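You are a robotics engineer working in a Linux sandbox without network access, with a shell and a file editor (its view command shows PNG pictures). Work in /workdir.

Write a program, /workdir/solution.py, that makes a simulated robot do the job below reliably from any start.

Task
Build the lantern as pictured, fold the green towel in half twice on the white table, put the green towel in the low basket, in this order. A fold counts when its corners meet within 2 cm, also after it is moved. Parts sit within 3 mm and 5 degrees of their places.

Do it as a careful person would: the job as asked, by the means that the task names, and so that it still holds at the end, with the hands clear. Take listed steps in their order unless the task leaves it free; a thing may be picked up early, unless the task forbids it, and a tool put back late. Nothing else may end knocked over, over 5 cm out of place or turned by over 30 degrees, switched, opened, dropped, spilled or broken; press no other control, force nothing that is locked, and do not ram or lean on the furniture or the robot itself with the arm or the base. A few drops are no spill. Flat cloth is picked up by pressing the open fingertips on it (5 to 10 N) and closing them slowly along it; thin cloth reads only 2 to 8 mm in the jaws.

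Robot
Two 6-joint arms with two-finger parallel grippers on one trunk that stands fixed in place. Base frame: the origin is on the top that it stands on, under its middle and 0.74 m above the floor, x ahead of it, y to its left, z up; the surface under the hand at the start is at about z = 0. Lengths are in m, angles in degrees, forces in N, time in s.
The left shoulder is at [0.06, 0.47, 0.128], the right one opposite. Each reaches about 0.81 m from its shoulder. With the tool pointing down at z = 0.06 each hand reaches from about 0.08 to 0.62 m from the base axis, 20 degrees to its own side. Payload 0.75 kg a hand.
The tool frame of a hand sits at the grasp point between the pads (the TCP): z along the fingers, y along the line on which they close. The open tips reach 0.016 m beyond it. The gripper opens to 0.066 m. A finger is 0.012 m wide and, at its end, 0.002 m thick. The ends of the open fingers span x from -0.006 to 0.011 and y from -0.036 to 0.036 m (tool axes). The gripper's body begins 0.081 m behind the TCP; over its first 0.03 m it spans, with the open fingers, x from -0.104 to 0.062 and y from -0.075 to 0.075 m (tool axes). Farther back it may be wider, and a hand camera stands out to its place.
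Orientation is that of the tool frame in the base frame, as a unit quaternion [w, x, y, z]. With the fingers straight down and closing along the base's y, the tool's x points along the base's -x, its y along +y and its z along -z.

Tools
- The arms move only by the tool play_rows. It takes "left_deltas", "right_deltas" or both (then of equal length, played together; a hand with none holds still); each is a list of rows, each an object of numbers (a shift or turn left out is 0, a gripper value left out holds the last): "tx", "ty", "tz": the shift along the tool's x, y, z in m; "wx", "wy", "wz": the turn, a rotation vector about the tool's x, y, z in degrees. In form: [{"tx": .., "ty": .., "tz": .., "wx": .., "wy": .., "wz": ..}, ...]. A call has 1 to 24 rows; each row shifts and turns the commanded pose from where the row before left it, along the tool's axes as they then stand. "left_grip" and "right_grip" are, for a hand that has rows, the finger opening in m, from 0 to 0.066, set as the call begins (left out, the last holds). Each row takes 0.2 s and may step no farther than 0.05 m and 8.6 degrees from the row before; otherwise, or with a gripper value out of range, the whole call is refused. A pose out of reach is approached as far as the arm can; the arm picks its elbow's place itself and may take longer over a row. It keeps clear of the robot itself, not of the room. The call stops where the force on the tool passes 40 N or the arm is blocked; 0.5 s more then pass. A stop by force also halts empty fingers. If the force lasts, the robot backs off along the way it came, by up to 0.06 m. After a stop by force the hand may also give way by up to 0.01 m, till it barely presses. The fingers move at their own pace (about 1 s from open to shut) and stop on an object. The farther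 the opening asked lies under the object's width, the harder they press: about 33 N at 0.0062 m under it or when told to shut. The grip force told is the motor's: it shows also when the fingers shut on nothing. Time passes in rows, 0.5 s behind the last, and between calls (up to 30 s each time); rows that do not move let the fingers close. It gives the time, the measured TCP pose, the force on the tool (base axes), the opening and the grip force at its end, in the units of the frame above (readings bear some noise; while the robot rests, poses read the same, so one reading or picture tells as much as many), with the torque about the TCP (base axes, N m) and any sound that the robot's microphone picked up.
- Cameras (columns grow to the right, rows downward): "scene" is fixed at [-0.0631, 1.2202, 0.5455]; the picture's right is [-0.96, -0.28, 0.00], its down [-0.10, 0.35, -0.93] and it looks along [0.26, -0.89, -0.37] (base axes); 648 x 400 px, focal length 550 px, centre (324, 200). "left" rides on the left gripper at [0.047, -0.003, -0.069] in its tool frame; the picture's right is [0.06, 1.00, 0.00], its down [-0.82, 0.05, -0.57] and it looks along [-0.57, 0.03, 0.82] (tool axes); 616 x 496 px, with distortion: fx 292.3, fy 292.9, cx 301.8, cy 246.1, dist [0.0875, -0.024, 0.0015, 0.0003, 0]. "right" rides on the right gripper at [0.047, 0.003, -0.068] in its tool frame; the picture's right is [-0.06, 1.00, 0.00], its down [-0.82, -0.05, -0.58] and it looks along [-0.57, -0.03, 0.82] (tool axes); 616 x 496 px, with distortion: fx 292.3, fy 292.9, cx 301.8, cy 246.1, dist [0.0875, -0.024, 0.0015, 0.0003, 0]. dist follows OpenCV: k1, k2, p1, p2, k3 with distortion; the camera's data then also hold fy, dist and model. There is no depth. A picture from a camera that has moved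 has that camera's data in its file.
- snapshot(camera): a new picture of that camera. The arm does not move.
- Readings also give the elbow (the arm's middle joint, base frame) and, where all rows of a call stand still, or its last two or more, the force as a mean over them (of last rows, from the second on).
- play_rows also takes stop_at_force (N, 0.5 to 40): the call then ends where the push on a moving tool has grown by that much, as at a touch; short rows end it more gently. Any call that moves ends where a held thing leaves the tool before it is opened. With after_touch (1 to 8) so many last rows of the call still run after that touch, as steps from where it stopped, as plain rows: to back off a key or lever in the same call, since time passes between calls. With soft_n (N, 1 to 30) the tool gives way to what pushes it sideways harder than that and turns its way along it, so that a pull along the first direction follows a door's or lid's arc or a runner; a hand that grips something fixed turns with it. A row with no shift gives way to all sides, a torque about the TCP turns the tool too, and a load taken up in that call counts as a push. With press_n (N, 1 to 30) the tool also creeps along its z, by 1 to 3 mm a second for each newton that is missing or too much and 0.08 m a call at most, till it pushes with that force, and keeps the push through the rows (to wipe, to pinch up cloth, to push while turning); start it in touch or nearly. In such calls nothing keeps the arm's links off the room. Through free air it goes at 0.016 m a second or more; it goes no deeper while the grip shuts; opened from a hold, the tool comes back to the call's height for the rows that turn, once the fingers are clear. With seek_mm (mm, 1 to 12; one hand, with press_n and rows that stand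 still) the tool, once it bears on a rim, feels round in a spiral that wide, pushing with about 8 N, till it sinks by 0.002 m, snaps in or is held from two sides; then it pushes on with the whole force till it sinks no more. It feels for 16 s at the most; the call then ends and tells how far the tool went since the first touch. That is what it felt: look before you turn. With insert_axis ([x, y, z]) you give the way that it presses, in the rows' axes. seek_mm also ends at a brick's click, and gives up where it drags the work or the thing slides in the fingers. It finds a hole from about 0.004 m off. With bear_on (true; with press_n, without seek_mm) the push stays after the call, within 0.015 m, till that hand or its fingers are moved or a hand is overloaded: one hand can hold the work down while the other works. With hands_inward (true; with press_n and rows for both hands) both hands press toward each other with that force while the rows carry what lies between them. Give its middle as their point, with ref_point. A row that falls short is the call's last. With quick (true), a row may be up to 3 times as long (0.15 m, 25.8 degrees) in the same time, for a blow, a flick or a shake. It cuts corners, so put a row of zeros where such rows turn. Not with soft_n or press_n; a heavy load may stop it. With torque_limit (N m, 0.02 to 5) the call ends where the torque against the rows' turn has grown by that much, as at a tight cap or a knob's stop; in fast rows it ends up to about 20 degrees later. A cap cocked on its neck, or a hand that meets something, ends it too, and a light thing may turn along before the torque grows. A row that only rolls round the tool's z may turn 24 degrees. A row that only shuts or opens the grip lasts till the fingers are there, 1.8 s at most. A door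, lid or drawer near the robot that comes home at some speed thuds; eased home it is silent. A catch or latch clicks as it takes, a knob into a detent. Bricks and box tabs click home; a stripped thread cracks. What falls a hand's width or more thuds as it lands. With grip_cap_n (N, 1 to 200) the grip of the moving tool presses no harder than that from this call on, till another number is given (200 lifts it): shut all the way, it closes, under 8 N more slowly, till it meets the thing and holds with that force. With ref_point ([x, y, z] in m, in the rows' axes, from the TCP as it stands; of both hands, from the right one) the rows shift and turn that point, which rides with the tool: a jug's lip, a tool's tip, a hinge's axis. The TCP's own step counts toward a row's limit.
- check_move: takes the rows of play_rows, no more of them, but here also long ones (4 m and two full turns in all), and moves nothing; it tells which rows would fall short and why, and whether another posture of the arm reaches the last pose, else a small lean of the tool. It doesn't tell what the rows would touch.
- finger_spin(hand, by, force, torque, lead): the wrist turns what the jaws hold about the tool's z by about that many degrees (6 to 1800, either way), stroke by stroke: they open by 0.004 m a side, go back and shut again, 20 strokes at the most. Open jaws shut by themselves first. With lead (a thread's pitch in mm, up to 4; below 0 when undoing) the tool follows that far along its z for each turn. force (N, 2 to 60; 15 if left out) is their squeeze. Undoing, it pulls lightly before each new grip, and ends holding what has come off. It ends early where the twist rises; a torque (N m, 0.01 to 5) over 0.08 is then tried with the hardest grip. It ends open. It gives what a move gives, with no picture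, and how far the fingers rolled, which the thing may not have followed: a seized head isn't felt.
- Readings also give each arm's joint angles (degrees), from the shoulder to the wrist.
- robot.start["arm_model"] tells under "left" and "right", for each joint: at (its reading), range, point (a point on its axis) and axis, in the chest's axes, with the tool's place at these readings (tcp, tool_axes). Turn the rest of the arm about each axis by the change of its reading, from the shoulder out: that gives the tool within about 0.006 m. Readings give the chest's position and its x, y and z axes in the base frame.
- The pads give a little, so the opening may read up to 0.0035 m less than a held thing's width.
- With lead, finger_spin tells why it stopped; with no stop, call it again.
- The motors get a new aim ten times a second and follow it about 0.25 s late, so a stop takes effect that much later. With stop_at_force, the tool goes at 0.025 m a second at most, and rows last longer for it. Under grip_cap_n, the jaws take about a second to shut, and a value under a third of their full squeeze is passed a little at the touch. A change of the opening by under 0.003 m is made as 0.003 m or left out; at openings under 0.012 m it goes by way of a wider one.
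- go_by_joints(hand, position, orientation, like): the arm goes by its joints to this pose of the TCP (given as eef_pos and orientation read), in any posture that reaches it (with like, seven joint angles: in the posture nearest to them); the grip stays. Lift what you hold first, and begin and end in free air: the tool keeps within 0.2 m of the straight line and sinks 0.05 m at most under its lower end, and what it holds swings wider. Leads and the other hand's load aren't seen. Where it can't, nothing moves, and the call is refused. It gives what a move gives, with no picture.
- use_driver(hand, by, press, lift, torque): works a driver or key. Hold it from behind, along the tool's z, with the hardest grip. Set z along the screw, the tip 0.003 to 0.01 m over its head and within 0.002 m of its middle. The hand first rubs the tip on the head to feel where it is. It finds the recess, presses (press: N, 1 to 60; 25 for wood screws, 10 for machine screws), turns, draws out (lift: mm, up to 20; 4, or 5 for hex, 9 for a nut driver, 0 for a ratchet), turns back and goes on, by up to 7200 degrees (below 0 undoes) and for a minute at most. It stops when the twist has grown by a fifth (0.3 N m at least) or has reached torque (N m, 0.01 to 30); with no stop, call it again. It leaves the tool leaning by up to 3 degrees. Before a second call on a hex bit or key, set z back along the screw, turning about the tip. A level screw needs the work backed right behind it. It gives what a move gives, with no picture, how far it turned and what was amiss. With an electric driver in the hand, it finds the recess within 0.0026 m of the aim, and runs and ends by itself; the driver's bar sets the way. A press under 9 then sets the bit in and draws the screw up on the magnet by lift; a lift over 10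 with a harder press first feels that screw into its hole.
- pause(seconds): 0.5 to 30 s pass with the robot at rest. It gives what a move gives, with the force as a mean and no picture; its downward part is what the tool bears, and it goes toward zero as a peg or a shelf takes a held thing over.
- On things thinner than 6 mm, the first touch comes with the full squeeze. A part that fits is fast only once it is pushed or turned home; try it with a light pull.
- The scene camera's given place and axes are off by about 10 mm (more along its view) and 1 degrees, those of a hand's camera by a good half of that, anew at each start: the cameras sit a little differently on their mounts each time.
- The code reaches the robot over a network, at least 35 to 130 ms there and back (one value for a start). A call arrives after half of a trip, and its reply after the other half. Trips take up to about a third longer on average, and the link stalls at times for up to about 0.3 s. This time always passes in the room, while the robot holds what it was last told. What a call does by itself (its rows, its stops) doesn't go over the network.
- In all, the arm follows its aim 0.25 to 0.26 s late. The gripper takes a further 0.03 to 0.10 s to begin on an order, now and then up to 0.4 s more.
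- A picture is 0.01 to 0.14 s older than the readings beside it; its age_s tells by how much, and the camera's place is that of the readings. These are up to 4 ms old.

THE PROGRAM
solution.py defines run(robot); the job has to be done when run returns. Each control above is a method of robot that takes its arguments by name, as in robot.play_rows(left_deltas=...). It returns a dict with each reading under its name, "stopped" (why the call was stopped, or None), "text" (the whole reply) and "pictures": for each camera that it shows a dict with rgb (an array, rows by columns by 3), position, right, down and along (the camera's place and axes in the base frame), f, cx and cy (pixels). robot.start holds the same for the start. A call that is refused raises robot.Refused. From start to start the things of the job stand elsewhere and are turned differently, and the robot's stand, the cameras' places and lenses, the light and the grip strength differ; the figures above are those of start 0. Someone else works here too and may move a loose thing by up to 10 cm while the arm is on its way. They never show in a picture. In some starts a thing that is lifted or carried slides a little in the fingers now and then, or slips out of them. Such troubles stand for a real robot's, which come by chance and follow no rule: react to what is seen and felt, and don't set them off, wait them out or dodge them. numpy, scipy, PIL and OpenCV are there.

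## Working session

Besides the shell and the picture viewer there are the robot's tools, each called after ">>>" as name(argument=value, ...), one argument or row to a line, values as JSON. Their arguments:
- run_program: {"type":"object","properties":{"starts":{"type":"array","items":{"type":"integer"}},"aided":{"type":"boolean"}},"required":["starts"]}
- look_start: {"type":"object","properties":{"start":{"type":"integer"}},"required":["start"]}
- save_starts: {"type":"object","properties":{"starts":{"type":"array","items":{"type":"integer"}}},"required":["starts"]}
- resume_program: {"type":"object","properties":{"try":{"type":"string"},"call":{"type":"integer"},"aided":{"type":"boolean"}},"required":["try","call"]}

Start 0 reads:
t: 0.0
left_eef_pos: [0.3719, 0.1884, 0.2173]
left_orientation: [-0.004, 0.002, 1.0, 0.006]
left_ft_force: [0.2, 0.7, -0.5]
left_moment: [0.03, 0.0, -0.03]
left_gripper_width: 0.0659
left_grasp_force: 0.1
left_joint angles: [42.1, 12.6, 0.0, 75.7, -0.1, 92.6, 41.8]
left_elbow: [0.152, 0.3869, 0.408]
right_eef_pos: [0.2819, -0.062, 0.2738]
right_orientation: [-0.003, -0.002, 1.0, -0.007]
right_ft_force: [0.3, 1.0, 0.8]
right_moment: [-0.02, -0.04, 0.0]
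right_gripper_width: 0.0659
right_grasp_force: 0.0
right_joint angles: [61.5, 26.1, 0.0, 44.0, 0.0, 110.8, 61.2]
right_elbow: [0.1491, -0.307, 0.3709]
chest position: [-0.0, -0.0, 0.1279]
chest axes: [[1.0, 0.0, 0.0], [0.0, 1.0, 0.0], [0.0, 0.0, 1.0]]
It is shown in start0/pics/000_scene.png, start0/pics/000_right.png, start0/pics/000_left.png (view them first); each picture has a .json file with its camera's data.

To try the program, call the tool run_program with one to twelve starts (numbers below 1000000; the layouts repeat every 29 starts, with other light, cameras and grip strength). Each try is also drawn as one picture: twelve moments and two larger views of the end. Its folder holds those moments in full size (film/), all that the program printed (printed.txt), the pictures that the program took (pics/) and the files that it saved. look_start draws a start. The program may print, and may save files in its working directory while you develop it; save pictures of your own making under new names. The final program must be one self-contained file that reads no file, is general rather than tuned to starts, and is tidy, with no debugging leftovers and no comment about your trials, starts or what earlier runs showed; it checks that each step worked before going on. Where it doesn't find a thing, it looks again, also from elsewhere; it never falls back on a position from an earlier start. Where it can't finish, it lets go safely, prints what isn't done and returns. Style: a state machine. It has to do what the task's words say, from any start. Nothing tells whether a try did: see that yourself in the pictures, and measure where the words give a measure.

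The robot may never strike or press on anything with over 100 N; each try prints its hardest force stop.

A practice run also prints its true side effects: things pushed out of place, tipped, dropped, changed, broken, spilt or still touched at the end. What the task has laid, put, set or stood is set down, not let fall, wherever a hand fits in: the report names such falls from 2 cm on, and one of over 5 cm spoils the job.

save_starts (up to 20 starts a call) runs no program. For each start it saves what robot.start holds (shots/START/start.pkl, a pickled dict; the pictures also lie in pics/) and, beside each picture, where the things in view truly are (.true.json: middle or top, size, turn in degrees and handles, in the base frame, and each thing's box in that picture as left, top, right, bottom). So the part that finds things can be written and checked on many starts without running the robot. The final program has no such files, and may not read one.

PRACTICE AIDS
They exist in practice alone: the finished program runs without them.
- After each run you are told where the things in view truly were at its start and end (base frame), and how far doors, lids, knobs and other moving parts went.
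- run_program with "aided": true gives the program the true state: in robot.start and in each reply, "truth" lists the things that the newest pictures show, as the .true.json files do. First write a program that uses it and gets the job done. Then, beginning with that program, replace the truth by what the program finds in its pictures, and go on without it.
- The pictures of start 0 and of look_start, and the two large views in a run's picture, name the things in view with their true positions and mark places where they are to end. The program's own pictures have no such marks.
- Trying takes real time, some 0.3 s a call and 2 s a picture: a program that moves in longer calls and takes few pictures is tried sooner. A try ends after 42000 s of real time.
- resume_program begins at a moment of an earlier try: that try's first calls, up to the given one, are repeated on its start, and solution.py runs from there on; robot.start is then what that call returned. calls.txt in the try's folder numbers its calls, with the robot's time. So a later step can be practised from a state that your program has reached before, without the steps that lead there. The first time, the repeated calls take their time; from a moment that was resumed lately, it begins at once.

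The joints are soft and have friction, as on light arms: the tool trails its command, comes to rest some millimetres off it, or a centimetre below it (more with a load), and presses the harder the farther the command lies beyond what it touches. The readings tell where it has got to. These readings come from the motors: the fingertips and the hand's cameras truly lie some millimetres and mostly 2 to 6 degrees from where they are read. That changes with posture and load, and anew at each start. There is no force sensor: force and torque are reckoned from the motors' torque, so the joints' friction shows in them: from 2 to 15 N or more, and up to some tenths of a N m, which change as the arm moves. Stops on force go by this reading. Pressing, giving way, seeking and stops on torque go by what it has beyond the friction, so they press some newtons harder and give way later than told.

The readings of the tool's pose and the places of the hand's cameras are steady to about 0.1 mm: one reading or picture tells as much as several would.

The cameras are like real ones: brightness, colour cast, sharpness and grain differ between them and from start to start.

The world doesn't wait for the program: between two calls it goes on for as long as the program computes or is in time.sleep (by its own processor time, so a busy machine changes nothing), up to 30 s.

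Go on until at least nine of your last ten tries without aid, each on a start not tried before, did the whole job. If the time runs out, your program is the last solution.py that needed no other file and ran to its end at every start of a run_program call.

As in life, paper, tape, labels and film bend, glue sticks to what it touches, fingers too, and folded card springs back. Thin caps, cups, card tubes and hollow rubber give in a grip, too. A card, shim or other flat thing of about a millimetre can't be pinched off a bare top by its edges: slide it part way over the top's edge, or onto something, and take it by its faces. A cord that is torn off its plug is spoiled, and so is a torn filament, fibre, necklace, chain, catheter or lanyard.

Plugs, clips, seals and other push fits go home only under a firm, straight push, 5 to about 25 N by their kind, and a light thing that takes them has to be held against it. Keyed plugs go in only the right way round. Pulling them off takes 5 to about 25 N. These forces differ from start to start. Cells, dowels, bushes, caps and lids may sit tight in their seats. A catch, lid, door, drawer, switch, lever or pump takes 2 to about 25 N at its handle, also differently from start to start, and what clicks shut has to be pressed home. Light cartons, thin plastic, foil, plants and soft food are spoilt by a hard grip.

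```bash
cd /workdir; ls -laR . | head -60; for f in start0/pics/*.json; do echo $f; cat $f; echo; done; nproc; free -g; python3 -V
```

```text
.:
total 16
drwxr-xr-x  4 agent agent 4096 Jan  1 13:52 .
drwxr-xr-x 22 root  root  4096 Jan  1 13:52 ..
drwxr-xr-x  2 agent agent 4096 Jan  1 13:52 pics
drwxr-xr-x  3 agent agent 4096 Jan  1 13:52 start0

./pics:
total 8
drwxr-xr-x 2 agent agent 4096 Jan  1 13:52 .
drwxr-xr-x 4 agent agent 4096 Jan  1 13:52 ..

./start0:
total 12
drwxr-xr-x 3 agent agent 4096 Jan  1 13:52 .
drwxr-xr-x 4 agent agent 4096 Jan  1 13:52 ..
drwxr-xr-x 2 agent agent 4096 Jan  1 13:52 pics

./start0/pics:
total 1232
drwxr-xr-x 2 agent agent   4096 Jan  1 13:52 .
drwxr-xr-x 3 agent agent   4096 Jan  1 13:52 ..
-rw-r--r-- 1 agent agent    275 Jan  1  1970 000_left.json
-rw-r--r-- 1 agent agent 437210 Jan  1  1970 000_left.png
-rw-r--r-- 1 agent agent    278 Jan  1  1970 000_right.json
-rw-r--r-- 1 agent agent 420849 Jan  1  1970 000_right.png
-rw-r--r-- 1 agent agent    200 Jan  1  1970 000_scene.json
-rw-r--r-- 1 agent agent 377876 Jan  1  1970 000_scene.png
start0/pics/000_left.json
{"position": [0.3256, 0.1842, 0.2862], "right": [-0.0559, 0.9984, 0.0124], "down": [0.8212, 0.0389, 0.5692], "along": [0.5678, 0.0419, -0.8221], "f": 292.3, "cx": 301.8, "cy": 246.1, "fy": 292.9, "dist": [0.0875, -0.024, 0.0015, 0.0003, 0], "model": "radial", "age_s": 0.041}
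start0/pics/000_right.json
{"position": [0.2359, -0.0589, 0.3417], "right": [0.0567, 0.9983, -0.0139], "down": [0.8195, -0.0384, 0.5718], "along": [0.5703, -0.0439, -0.8202], "f": 292.3, "cx": 301.8, "cy": 246.1, "fy": 292.9, "dist": [0.0875, -0.024, 0.0015, 0.0003, 0], "model": "radial", "age_s": 0.046}
start0/pics/000_scene.json
{"position": [-0.0631, 1.2202, 0.5455], "right": [-0.9593, -0.2824, 0.0], "down": [-0.1044, 0.3546, -0.9292], "along": [0.2624, -0.8914, -0.3697], "f": 549.5, "cx": 324.0, "cy": 200.0, "age_s": 0.081}
2
               total        used        free      shared  buff/cache   available
Mem:               3           0           3           0           0           3
Swap:              0           0           0
Python 3.13.15
```

View /workdir/start0/pics/000_scene.png

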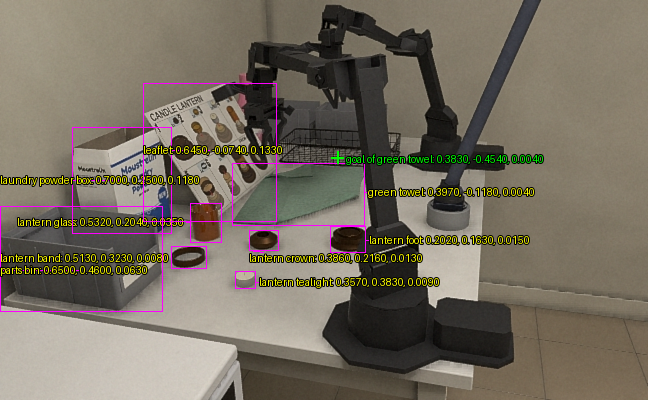

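View /workdir/start0/pics/000_right.png

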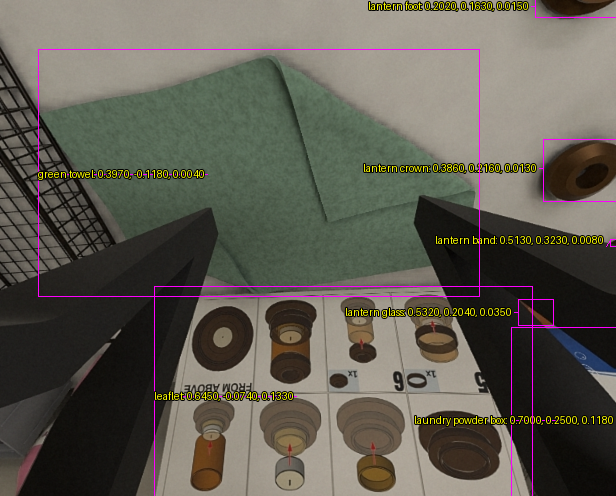

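View /workdir/start0/pics/000_left.png

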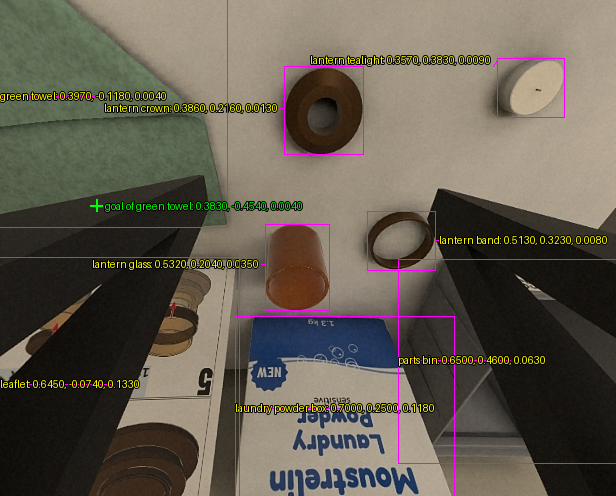

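>>> save_starts(
  starts=[0,1,2,3,4,5,6,7,8,9,10,11,12,13,14,15,16,17,18,19],
)

```text
shots/0: start.pkl, pics/000_scene.true.json, pics/000_right.true.json, pics/000_left.true.json
shots/1: start.pkl, pics/000_scene.true.json, pics/000_right.true.json, pics/000_left.true.json
shots/2: start.pkl, pics/000_scene.true.json, pics/000_right.true.json, pics/000_left.true.json
shots/3: start.pkl, pics/000_scene.true.json, pics/000_right.true.json, pics/000_left.true.json
shots/4: start.pkl, pics/000_scene.true.json, pics/000_right.true.json, pics/000_left.true.json
shots/5: start.pkl, pics/000_scene.true.json, pics/000_right.true.json, pics/000_left.true.json
shots/6: start.pkl, pics/000_scene.true.json, pics/000_right.true.json, pics/000_left.true.json
shots/7: start.pkl, pics/000_scene.true.json, pics/000_right.true.json, pics/000_left.true.json
shots/8: start.pkl, pics/000_scene.true.json, pics/000_right.true.json, pics/000_left.true.json
shots/9: start.pkl, pics/000_scene.true.json, pics/000_right.true.json, pics/000_left.true.json
shots/10: start.pkl, pics/000_scene.true.json, pics/000_right.true.json, pics/000_left.true.json
shots/11: start.pkl, pics/000_scene.true.json, pics/000_right.true.json, pics/000_left.true.json
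shots/12: start.pkl, pics/000_scene.true.json, pics/000_right.true.json, pics/000_left.true.json
shots/13: start.pkl, pics/000_scene.true.json, pics/000_right.true.json, pics/000_left.true.json
shots/14: start.pkl, pics/000_scene.true.json, pics/000_right.true.json, pics/000_left.true.json
shots/15: start.pkl, pics/000_scene.true.json, pics/000_right.true.json, pics/000_left.true.json
shots/16: start.pkl, pics/000_scene.true.json, pics/000_right.true.json, pics/000_left.true.json
shots/17: start.pkl, pics/000_scene.true.json, pics/000_right.true.json, pics/000_left.true.json
shots/18: start.pkl, pics/000_scene.true.json, pics/000_right.true.json, pics/000_left.true.json
shots/19: start.pkl, pics/000_scene.true.json, pics/000_right.true.json, pics/000_left.true.json
```

```bash
cd /workdir; ls -R shots/0; cat shots/0/pics/000_scene.true.json; echo; python3 -c "
import pickle
d=pickle.load(open('shots/0/start.pkl','rb'))
for k,v in d.items():
    if k=='pictures':
        for c,p in v.items(): print(c,{a:(b if a!='rgb' else b.shape) for a,b in p.items()})
    else: print(k,':',v)
"
```

```text
shots/0:
pics
start.pkl

shots/0/pics:
000_left.json
000_left.png
000_left.true.json
000_right.json
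000_right.png
000_right.true.json
000_scene.json
000_scene.png
000_scene.true.json
{"time_s": 0.0, "things": [{"name": "lantern foot", "centre": [0.202, 0.163, 0.015], "size": [0.088, 0.088, 0.03], "yaw": 112.0, "tilt": 0, "foot_top_z": [0.0, 0.03], "box": [330, 226, 365, 252]}, {"name": "lantern tealight", "centre": [0.357, 0.383, 0.009], "size": [0.038, 0.038, 0.017], "yaw": 27.0, "tilt": 0, "foot_top_z": [0.0, 0.017], "box": [235, 271, 255, 288]}, {"name": "lantern glass", "centre": [0.532, 0.204, 0.035], "size": [0.062, 0.062, 0.07], "yaw": 68.0, "tilt": 0, "foot_top_z": [0.0, 0.07], "box": [190, 203, 221, 242]}, {"name": "lantern band", "centre": [0.513, 0.323, 0.008], "size": [0.07, 0.07, 0.016], "yaw": -103.0, "tilt": 0, "foot_top_z": [0.0, 0.016], "box": [171, 246, 206, 268]}, {"name": "lantern crown", "centre": [0.386, 0.216, 0.013], "size": [0.064, 0.064, 0.025], "yaw": -1.0, "tilt": 0, "foot_top_z": [0.0, 0.025], "box": [249, 230, 278, 250]}, {"name": "green towel", "centre": [0.397, -0.118, 0.004], "corners": [[0.367, 0.076, 0.003], [0.274, -0.356, 0.003], [0.449, -0.33, 0.013], [0.504, 0.128, 0.003]], "top_z": 0.018, "own_corners": [[0.274, -0.356, 0.003], [0.409, -0.228, 0.008], [0.504, 0.128, 0.003], [0.426, -0.059, 0.008]], "lies_open": 0.81, "box": [232, 163, 364, 225]}, {"name": "white table", "top": [0.35, -0.1, 0.0], "size": [1.28, 0.84], "yaw": -90.0}, {"name": "low basket", "top": [0.383, -0.454, 0.004], "size": [0.182, 0.362], "yaw": -89.0}, {"name": "laundry powder box", "centre": [0.7, 0.25, 0.118], "size": [0.19, 0.098, 0.235], "yaw": -90.0, "tilt": 0, "foot_top_z": [0.0, 0.235], "box": [72, 127, 171, 233]}, {"name": "leaflet", "centre": [0.645, -0.074, 0.133], "size": [0.42, 0.193, 0.265], "yaw": -91.0, "tilt": 0, "foot_top_z": [0.0, 0.265], "box":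 [143, 83, 276, 221]}, {"name": "parts bin", "centre": [0.65, 0.46, 0.063], "size": [0.15, 0.235, 0.125], "yaw": -90.0, "tilt": 0, "foot_top_z": [0.0, 0.125], "handles": [[0.536, 0.46, 0.065]], "box": [0, 206, 162, 311]}]}
stopped : None
text : t: 0.0
left_eef_pos: [0.3719, 0.1884, 0.2173]
left_orientation: [-0.004, 0.002, 1.0, 0.006]
left_ft_force: [0.2, 0.7, -0.5]
left_moment: [0.03, 0.0, -0.03]
left_gripper_width: 0.0659
left_grasp_force: 0.1
left_joint angles: [42.1, 12.6, 0.0, 75.7, -0.1, 92.6, 41.8]
left_elbow: [0.152, 0.3869, 0.408]
right_eef_pos: [0.2819, -0.062, 0.2738]
right_orientation: [-0.003, -0.002, 1.0, -0.007]
right_ft_force: [0.3, 1.0, 0.8]
right_moment: [-0.02, -0.04, 0.0]
right_gripper_width: 0.0659
right_grasp_force: 0.0
right_joint angles: [61.5, 26.1, 0.0, 44.0, 0.0, 110.8, 61.2]
right_elbow: [0.1491, -0.307, 0.3709]
chest position: [-0.0, -0.0, 0.1279]
chest axes: [[1.0, 0.0, 0.0], [0.0, 1.0, 0.0], [0.0, 0.0, 1.0]]
t : 0.0
left_eef_pos : [0.3719, 0.1884, 0.2173]
left_orientation : [-0.004, 0.002, 1.0, 0.006]
left_ft_force : [0.2, 0.7, -0.5]
left_moment : [0.03, 0.0, -0.03]
left_gripper_width : 0.0659
left_grasp_force : 0.1
left_joint angles : [42.1, 12.6, 0.0, 75.7, -0.1, 92.6, 41.8]
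left_elbow : [0.152, 0.3869, 0.408]
right_eef_pos : [0.2819, -0.062, 0.2738]
right_orientation : [-0.003, -0.002, 1.0, -0.007]
right_ft_force : [0.3, 1.0, 0.8]
right_moment : [-0.02, -0.04, 0.0]
right_gripper_width : 0.0659
right_grasp_force : 0.0
right_joint angles : [61.5, 26.1, 0.0, 44.0, 0.0, 110.8, 61.2]
right_elbow : [0.1491, -0.307, 0.3709]
chest position : [-0.0, -0.0, 0.1279]
chest axes : [[1.0, 0.0, 0.0], [0.0, 1.0, 0.0], [0.0, 0.0, 1.0]]
scene {'position': array([-0.0631,  1.2202,  0.5455]), 'right': array([-0.9593, -0.2824,  0.    ]), 'down': array([-0.1044,  0.3546, -0.9292]), 'along': array([ 0.2624, -0.8914, -0.3697]), 'f': 549.5, 'cx': 324.0, 'cy': 200.0, 'age_s': 0.081, 'rgb': (400, 648, 3)}
right {'position': array([ 0.2359, -0.0589,  0.3417]), 'right': array([ 0.0567,  0.9983, -0.0139]), 'down': array([ 0.8195, -0.0384,  0.5718]), 'along': array([ 0.5703, -0.0439, -0.8202]), 'f': 292.3, 'cx': 301.8, 'cy': 246.1, 'fy': 292.9, 'dist': array([ 0.0875, -0.024 ,  0.0015,  0.0003,  0.    ]), 'model': 'radial', 'age_s': 0.046, 'rgb': (496, 616, 3)}
left {'position': array([0.3256, 0.1842, 0.2862]), 'right': array([-0.0559,  0.9984,  0.0124]), 'down': array([0.8212, 0.0389, 0.5692]), 'along': array([ 0.5678,  0.0419, -0.8221]), 'f': 292.3, 'cx': 301.8, 'cy': 246.1, 'fy': 292.9, 'dist': array([ 0.0875, -0.024 ,  0.0015,  0.0003,  0.    ]), 'model': 'radial', 'age_s': 0.041, 'rgb': (496, 616, 3)}
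arm_model : {'left': {'at': [42.12, 12.58, 0.0, 75.69, -0.1, 92.61, 41.84], 'range': [[-175.0, 175.0], [-104.0, 70.0], [0.0, 0.0], [2.0, 178.0], [-175.0, 175.0], [-105.0, 126.0], [-175.0, 175.0]], 'point': [[0.06, 0.47, -0.048], [0.06, 0.47, 0.0], [0.06, 0.47, 0.0], [0.1516, 0.3872, 0.2799], [0.2998, 0.2531, 0.2859], [0.374, 0.1861, 0.289], [0.3729, 0.1873, 0.1842]], 'axis': [[0.0, 0.0, -1.0], [0.6707, 0.7417, 0.0], [0.0, 0.0, 0.0], [0.6707, 0.7417, 0.0], [-0.7414, 0.6704, -0.0303], [0.6706, 0.7418, 0.0017], [0.0101, -0.0115, 0.9999]], 'slides': [False, False, False, False, False, False, False], 'tcp': [0.372, 0.1884, 0.0892], 'tool_axes': [[-0.9999, 0.0041, 0.0094], [0.0042, 0.9999, 0.0114], [-0.0093, 0.0115, -0.9999]]}, 'right': {'at': [61.47, 26.09, 0.0, 43.97, -0.03, 110.84, 61.24], 'range': [[-175.0, 175.0], [-104.0, 70.0], [0.0, 0.0], [2.0, 178.0], [-175.0, 175.0], [-105.0, 126.0], [-175.0, 175.0]], 'point': [[0.06, -0.47, -0.048], [0.06, -0.47, 0.0], [0.06, -0.47, 0.0], [0.1486, -0.3071, 0.2433], [0.2383, -0.1419, 0.3115], [0.2832, -0.0593, 0.3456], [0.2825, -0.0608, 0.2409]], 'axis': [[0.0, 0.0, 1.0], [-0.8786, 0.4776, 0.0], [0.0, 0.0, 0.0], [-0.8786, 0.4776, 0.0], [0.4489, 0.8259, 0.341], [-0.8785, 0.4777, -0.0005], [-0.0071, -0.0141, -0.9999]], 'slides': [False, False, False, False, False, False, False], 'tcp': [0.2819, -0.0621, 0.1459], 'tool_axes': [[-1.0, -0.0031, 0.0064], [-0.0031, 0.9999, -0.0141], [-0.0063, -0.0141, -0.9999]]}}
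```

>>> save_starts(
  starts=[20,21,22,23,24,25,26,27,28,29,30,31,32,33,34,35,36,37,38,39],
)

```text
shots/20: start.pkl, pics/000_scene.true.json, pics/000_right.true.json, pics/000_left.true.json
shots/21: start.pkl, pics/000_scene.true.json, pics/000_right.true.json, pics/000_left.true.json
shots/22: start.pkl, pics/000_scene.true.json, pics/000_right.true.json, pics/000_left.true.json
shots/23: start.pkl, pics/000_scene.true.json, pics/000_right.true.json, pics/000_left.true.json
shots/24: start.pkl, pics/000_scene.true.json, pics/000_right.true.json, pics/000_left.true.json
shots/25: start.pkl, pics/000_scene.true.json, pics/000_right.true.json, pics/000_left.true.json
shots/26: start.pkl, pics/000_scene.true.json, pics/000_right.true.json, pics/000_left.true.json
shots/27: start.pkl, pics/000_scene.true.json, pics/000_right.true.json, pics/000_left.true.json
shots/28: start.pkl, pics/000_scene.true.json, pics/000_right.true.json, pics/000_left.true.json
shots/29: start.pkl, pics/000_scene.true.json, pics/000_right.true.json, pics/000_left.true.json
shots/30: start.pkl, pics/000_scene.true.json, pics/000_right.true.json, pics/000_left.true.json
shots/31: start.pkl, pics/000_scene.true.json, pics/000_right.true.json, pics/000_left.true.json
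shots/32: start.pkl, pics/000_scene.true.json, pics/000_right.true.json, pics/000_left.true.json
shots/33: start.pkl, pics/000_scene.true.json, pics/000_right.true.json, pics/000_left.true.json
shots/34: start.pkl, pics/000_scene.true.json, pics/000_right.true.json, pics/000_left.true.json
shots/35: start.pkl, pics/000_scene.true.json, pics/000_right.true.json, pics/000_left.true.json
shots/36: start.pkl, pics/000_scene.true.json, pics/000_right.true.json, pics/000_left.true.json
shots/37: start.pkl, pics/000_scene.true.json, pics/000_right.true.json, pics/000_left.true.json
shots/38: start.pkl, pics/000_scene.true.json, pics/000_right.true.json, pics/000_left.true.json
shots/39: start.pkl, pics/000_scene.true.json, pics/000_right.true.json, pics/000_left.true.json
```

```bash
cd /workdir; mkdir -p dev out; cat > dev/montage.py <<'EOF'
import sys, cv2, numpy as np
def montage(files, cols, out, scale=1.0, labels=None):
    ims=[]
    for i,f in enumerate(files):
        im=cv2.imread(f) if isinstance(f,str) else f
        if scale!=1: im=cv2.resize(im,None,fx=scale,fy=scale,interpolation=cv2.INTER_AREA if scale<1 else cv2.INTER_CUBIC)
        im=im.copy()
        lab=labels[i] if labels else (f if isinstance(f,str) else '')
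        cv2.putText(im,str(lab)[-30:],(3,14),cv2.FONT_HERSHEY_SIMPLEX,0.5,(0,255,255),1)
        ims.append(im)
    h=max(i.shape[0] for i in ims); w=max(i.shape[1] for i in ims)
    rows=(len(ims)+cols-1)//cols
    M=np.zeros((rows*h,cols*w,3),np.uint8)
    for i,im in enumerate(ims):
        M[(i//cols)*h:(i//cols)*h+im.shape[0],(i%cols)*w:(i%cols)*w+im.shape[1]]=im
    cv2.imwrite(out,M)
if __name__=='__main__':
    montage(sys.argv[4:],int(sys.argv[1]),sys.argv[3],float(sys.argv[2]))
EOF
python3 dev/montage.py 3 1 out/m1.png shots/{0,1,2,3,4,5,6,7,8}/pics/000_scene.png
python3 - <<'EOF'
import json,glob
for s in range(0,31):
    th={}
    for c in ['scene','left','right']:
        try: d=json.load(open(f'shots/{s}/pics/000_{c}.true.json'))
        except: continue
        for t in d['things']: th.setdefault(t['name'],t)
    print('---',s)
    for n,t in th.items():
        if 'towel' in n: print('  ',n,t.get('own_corners'),t.get('lies_open'),t.get('top_z'))
        else: print('  ',n,t.get('centre',t.get('top')),t['size'],t['yaw'],t.get('tilt'))
    if s>5: break
EOF
```

```text
--- 0
   lantern foot [0.202, 0.163, 0.015] [0.088, 0.088, 0.03] 112.0 0
   lantern tealight [0.357, 0.383, 0.009] [0.038, 0.038, 0.017] 27.0 0
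   lantern glass [0.532, 0.204, 0.035] [0.062, 0.062, 0.07] 68.0 0
   lantern band [0.513, 0.323, 0.008] [0.07, 0.07, 0.016] -103.0 0
   lantern crown [0.386, 0.216, 0.013] [0.064, 0.064, 0.025] -1.0 0
   green towel [[0.274, -0.356, 0.003], [0.409, -0.228, 0.008], [0.504, 0.128, 0.003], [0.426, -0.059, 0.008]] 0.81 0.018
   white table [0.35, -0.1, 0.0] [1.28, 0.84] -90.0 None
   low basket [0.383, -0.454, 0.004] [0.182, 0.362] -89.0 None
   laundry powder box [0.7, 0.25, 0.118] [0.19, 0.098, 0.235] -90.0 0
   leaflet [0.645, -0.074, 0.133] [0.42, 0.193, 0.265] -91.0 0
   parts bin [0.65, 0.46, 0.063] [0.15, 0.235, 0.125] -90.0 0
--- 1
   lantern foot [0.278, 0.164, 0.015] [0.088, 0.088, 0.03] -119.0 0
   lantern cup [0.156, 0.237, 0.007] [0.045, 0.045, 0.014] 17.0 0
   lantern tealight [0.168, 0.358, 0.009] [0.038, 0.038, 0.017] 9.0 0
   lantern glass [0.491, 0.194, 0.035] [0.062, 0.062, 0.07] 159.0 0
   lantern band [0.36, 0.308, 0.008] [0.07, 0.07, 0.016] 86.0 0
   lantern crown [0.021, 0.215, 0.013] [0.064, 0.064, 0.025] 52.0 0
   green towel [[0.257, -0.337, 0.003], [0.398, -0.212, 0.008], [0.509, 0.139, 0.003], [0.422, -0.044, 0.008]] 0.81 0.018
   white table [0.35, -0.1, 0.0] [1.28, 0.84] -90.0 None
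   low basket [0.365, -0.463, 0.004] [0.182, 0.362] -88.0 None
   leaflet [0.645, -0.083, 0.133] [0.42, 0.193, 0.265] -91.0 0
   laundry powder box [0.7, 0.25, 0.118] [0.19, 0.098, 0.235] -90.0 0
   parts bin [0.65, 0.46, 0.063] [0.15, 0.235, 0.125] -90.0 0
--- 2
   lantern foot [0.176, 0.269, 0.015] [0.088, 0.088, 0.03] -8.0 0
   lantern cup [0.418, 0.377, 0.007] [0.045, 0.045, 0.014] -84.0 0
   lantern tealight [0.264, 0.118, 0.009] [0.038, 0.038, 0.017] -103.0 0
   lantern glass [0.32, 0.317, 0.035] [0.062, 0.062, 0.07] 168.0 0
   lantern band [0.5, 0.286, 0.008] [0.07, 0.07, 0.016] 100.0 0
   lantern crown [0.318, 0.463, 0.013] [0.064, 0.064, 0.025] -140.0 0
   green towel [[0.229, -0.343, 0.003], [0.35, -0.199, 0.008], [0.408, 0.164, 0.003], [0.349, -0.029, 0.008]] 0.81 0.018
   white table [0.35, -0.1, 0.0] [1.28, 0.84] -90.0 None
   low basket [0.388, -0.462, 0.004] [0.182, 0.362] -91.0 None
   leaflet [0.626, -0.094, 0.133] [0.42, 0.193, 0.265] -92.0 0
   laundry powder box [0.7, 0.25, 0.118] [0.19, 0.098, 0.235] -90.0 0
--- 3
   lantern foot [0.16, 0.188, 0.015] [0.088, 0.088, 0.03] -140.0 0
   lantern cup [0.196, 0.399, 0.007] [0.045, 0.045, 0.014] -122.0 0
   lantern tealight [0.301, 0.423, 0.009] [0.038, 0.038, 0.017] 57.0 0
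   lantern glass [0.573, 0.171, 0.035] [0.062, 0.062, 0.07] -159.0 0
   lantern band [0.435, 0.295, 0.008] [0.07, 0.07, 0.016] 22.0 0
   lantern crown [0.373, 0.164, 0.013] [0.064, 0.064, 0.025] -96.0 0
   green towel [[0.238, -0.346, 0.003], [0.378, -0.221, 0.008], [0.489, 0.13, 0.003], [0.402, -0.053, 0.008]] 0.81 0.018
   white table [0.35, -0.1, 0.0] [1.28, 0.84] -90.0 None
   low basket [0.398, -0.463, 0.004] [0.182, 0.362] -91.0 None
   leaflet [0.647, -0.104, 0.133] [0.42, 0.193, 0.265] -94.0 0
   laundry powder box [0.7, 0.25, 0.118] [0.19, 0.098, 0.235] -90.0 0
   parts bin [0.65, 0.46, 0.063] [0.15, 0.235, 0.125] -90.0 0
--- 4
   lantern foot [0.289, 0.175, 0.015] [0.088, 0.088, 0.03] -179.0 0
   lantern cup [0.455, 0.323, 0.007] [0.045, 0.045, 0.014] 58.0 0
   lantern tealight [0.44, 0.204, 0.009] [0.038, 0.038, 0.017] 66.0 0
   lantern glass [0.55, 0.311, 0.035] [0.062, 0.062, 0.07] 105.0 0
   lantern band [0.069, 0.245, 0.008] [0.07, 0.07, 0.016] 104.0 0
   lantern crown [0.239, 0.35, 0.013] [0.064, 0.064, 0.025] -5.0 0
   green towel [[0.269, -0.338, 0.003], [0.411, -0.214, 0.008], [0.526, 0.135, 0.003], [0.437, -0.047, 0.008]] 0.81 0.018
   white table [0.35, -0.1, 0.0] [1.28, 0.84] -90.0 None
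   low basket [0.455, -0.468, 0.004] [0.182, 0.362] -91.0 None
   leaflet [0.66, -0.116, 0.133] [0.42, 0.193, 0.265] -89.0 0
   laundry powder box [0.7, 0.25, 0.118] [0.19, 0.098, 0.235] -90.0 0
   lid [0.7, -0.45, 0.249] [0.05, 0.05, 0.036] -90.0 0
   fabric softener [0.7, -0.45, 0.132] [0.112, 0.066, 0.263] -90.0 0
--- 5
   lantern foot [0.223, 0.239, 0.015] [0.088, 0.088, 0.03] 168.0 0
   lantern cup [0.195, 0.448, 0.007] [0.045, 0.045, 0.014] 112.0 0
   lantern tealight [0.483, 0.372, 0.009] [0.038, 0.038, 0.017] -81.0 0
   lantern glass [0.462, 0.284, 0.035] [0.062, 0.062, 0.07] 114.0 0
   lantern band [0.557, 0.319, 0.008] [0.07, 0.07, 0.016] -179.0 0
   lantern crown [0.346, 0.543, 0.013] [0.064, 0.064, 0.025] 6.0 0
   green towel [[0.238, -0.246, 0.003], [0.378, -0.121, 0.008], [0.489, 0.23, 0.003], [0.402, 0.047, 0.008]] 0.81 0.018
   white table [0.35, 0.0, 0.0] [1.28, 0.84] -90.0 None
   low basket [0.384, -0.358, 0.004] [0.182, 0.362] -89.0 None
   leaflet [0.64, -0.022, 0.133] [0.42, 0.193, 0.265] -95.0 0
   laundry powder box [0.7, 0.35, 0.118] [0.19, 0.098, 0.235] -90.0 0
   lid [0.7, -0.35, 0.249] [0.05, 0.05, 0.036] -90.0 0
--- 6
   lantern foot [0.349, 0.245, 0.015] [0.088, 0.088, 0.03] 161.0 0
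   lantern cup [0.264, 0.349, 0.007] [0.045, 0.045, 0.014] 180.0 0
   lantern tealight [0.23, 0.44, 0.009] [0.038, 0.038, 0.017] -58.0 0
   lantern glass [0.45, 0.496, 0.035] [0.062, 0.062, 0.07] 28.0 0
   lantern band [0.503, 0.371, 0.008] [0.07, 0.07, 0.016] 5.0 0
   lantern crown [0.37, 0.379, 0.013] [0.064, 0.064, 0.025] -78.0 0
   green towel [[0.237, -0.296, 0.003], [0.378, -0.171, 0.008], [0.489, 0.18, 0.003], [0.402, -0.003, 0.008]] 0.81 0.018
   white table [0.35, -0.05, 0.0] [1.28, 0.84] -90.0 None
   leaflet [0.635, -0.053, 0.133] [0.42, 0.193, 0.265] -92.0 0
   laundry powder box [0.7, 0.3, 0.118] [0.19, 0.098, 0.235] -90.0 0
```

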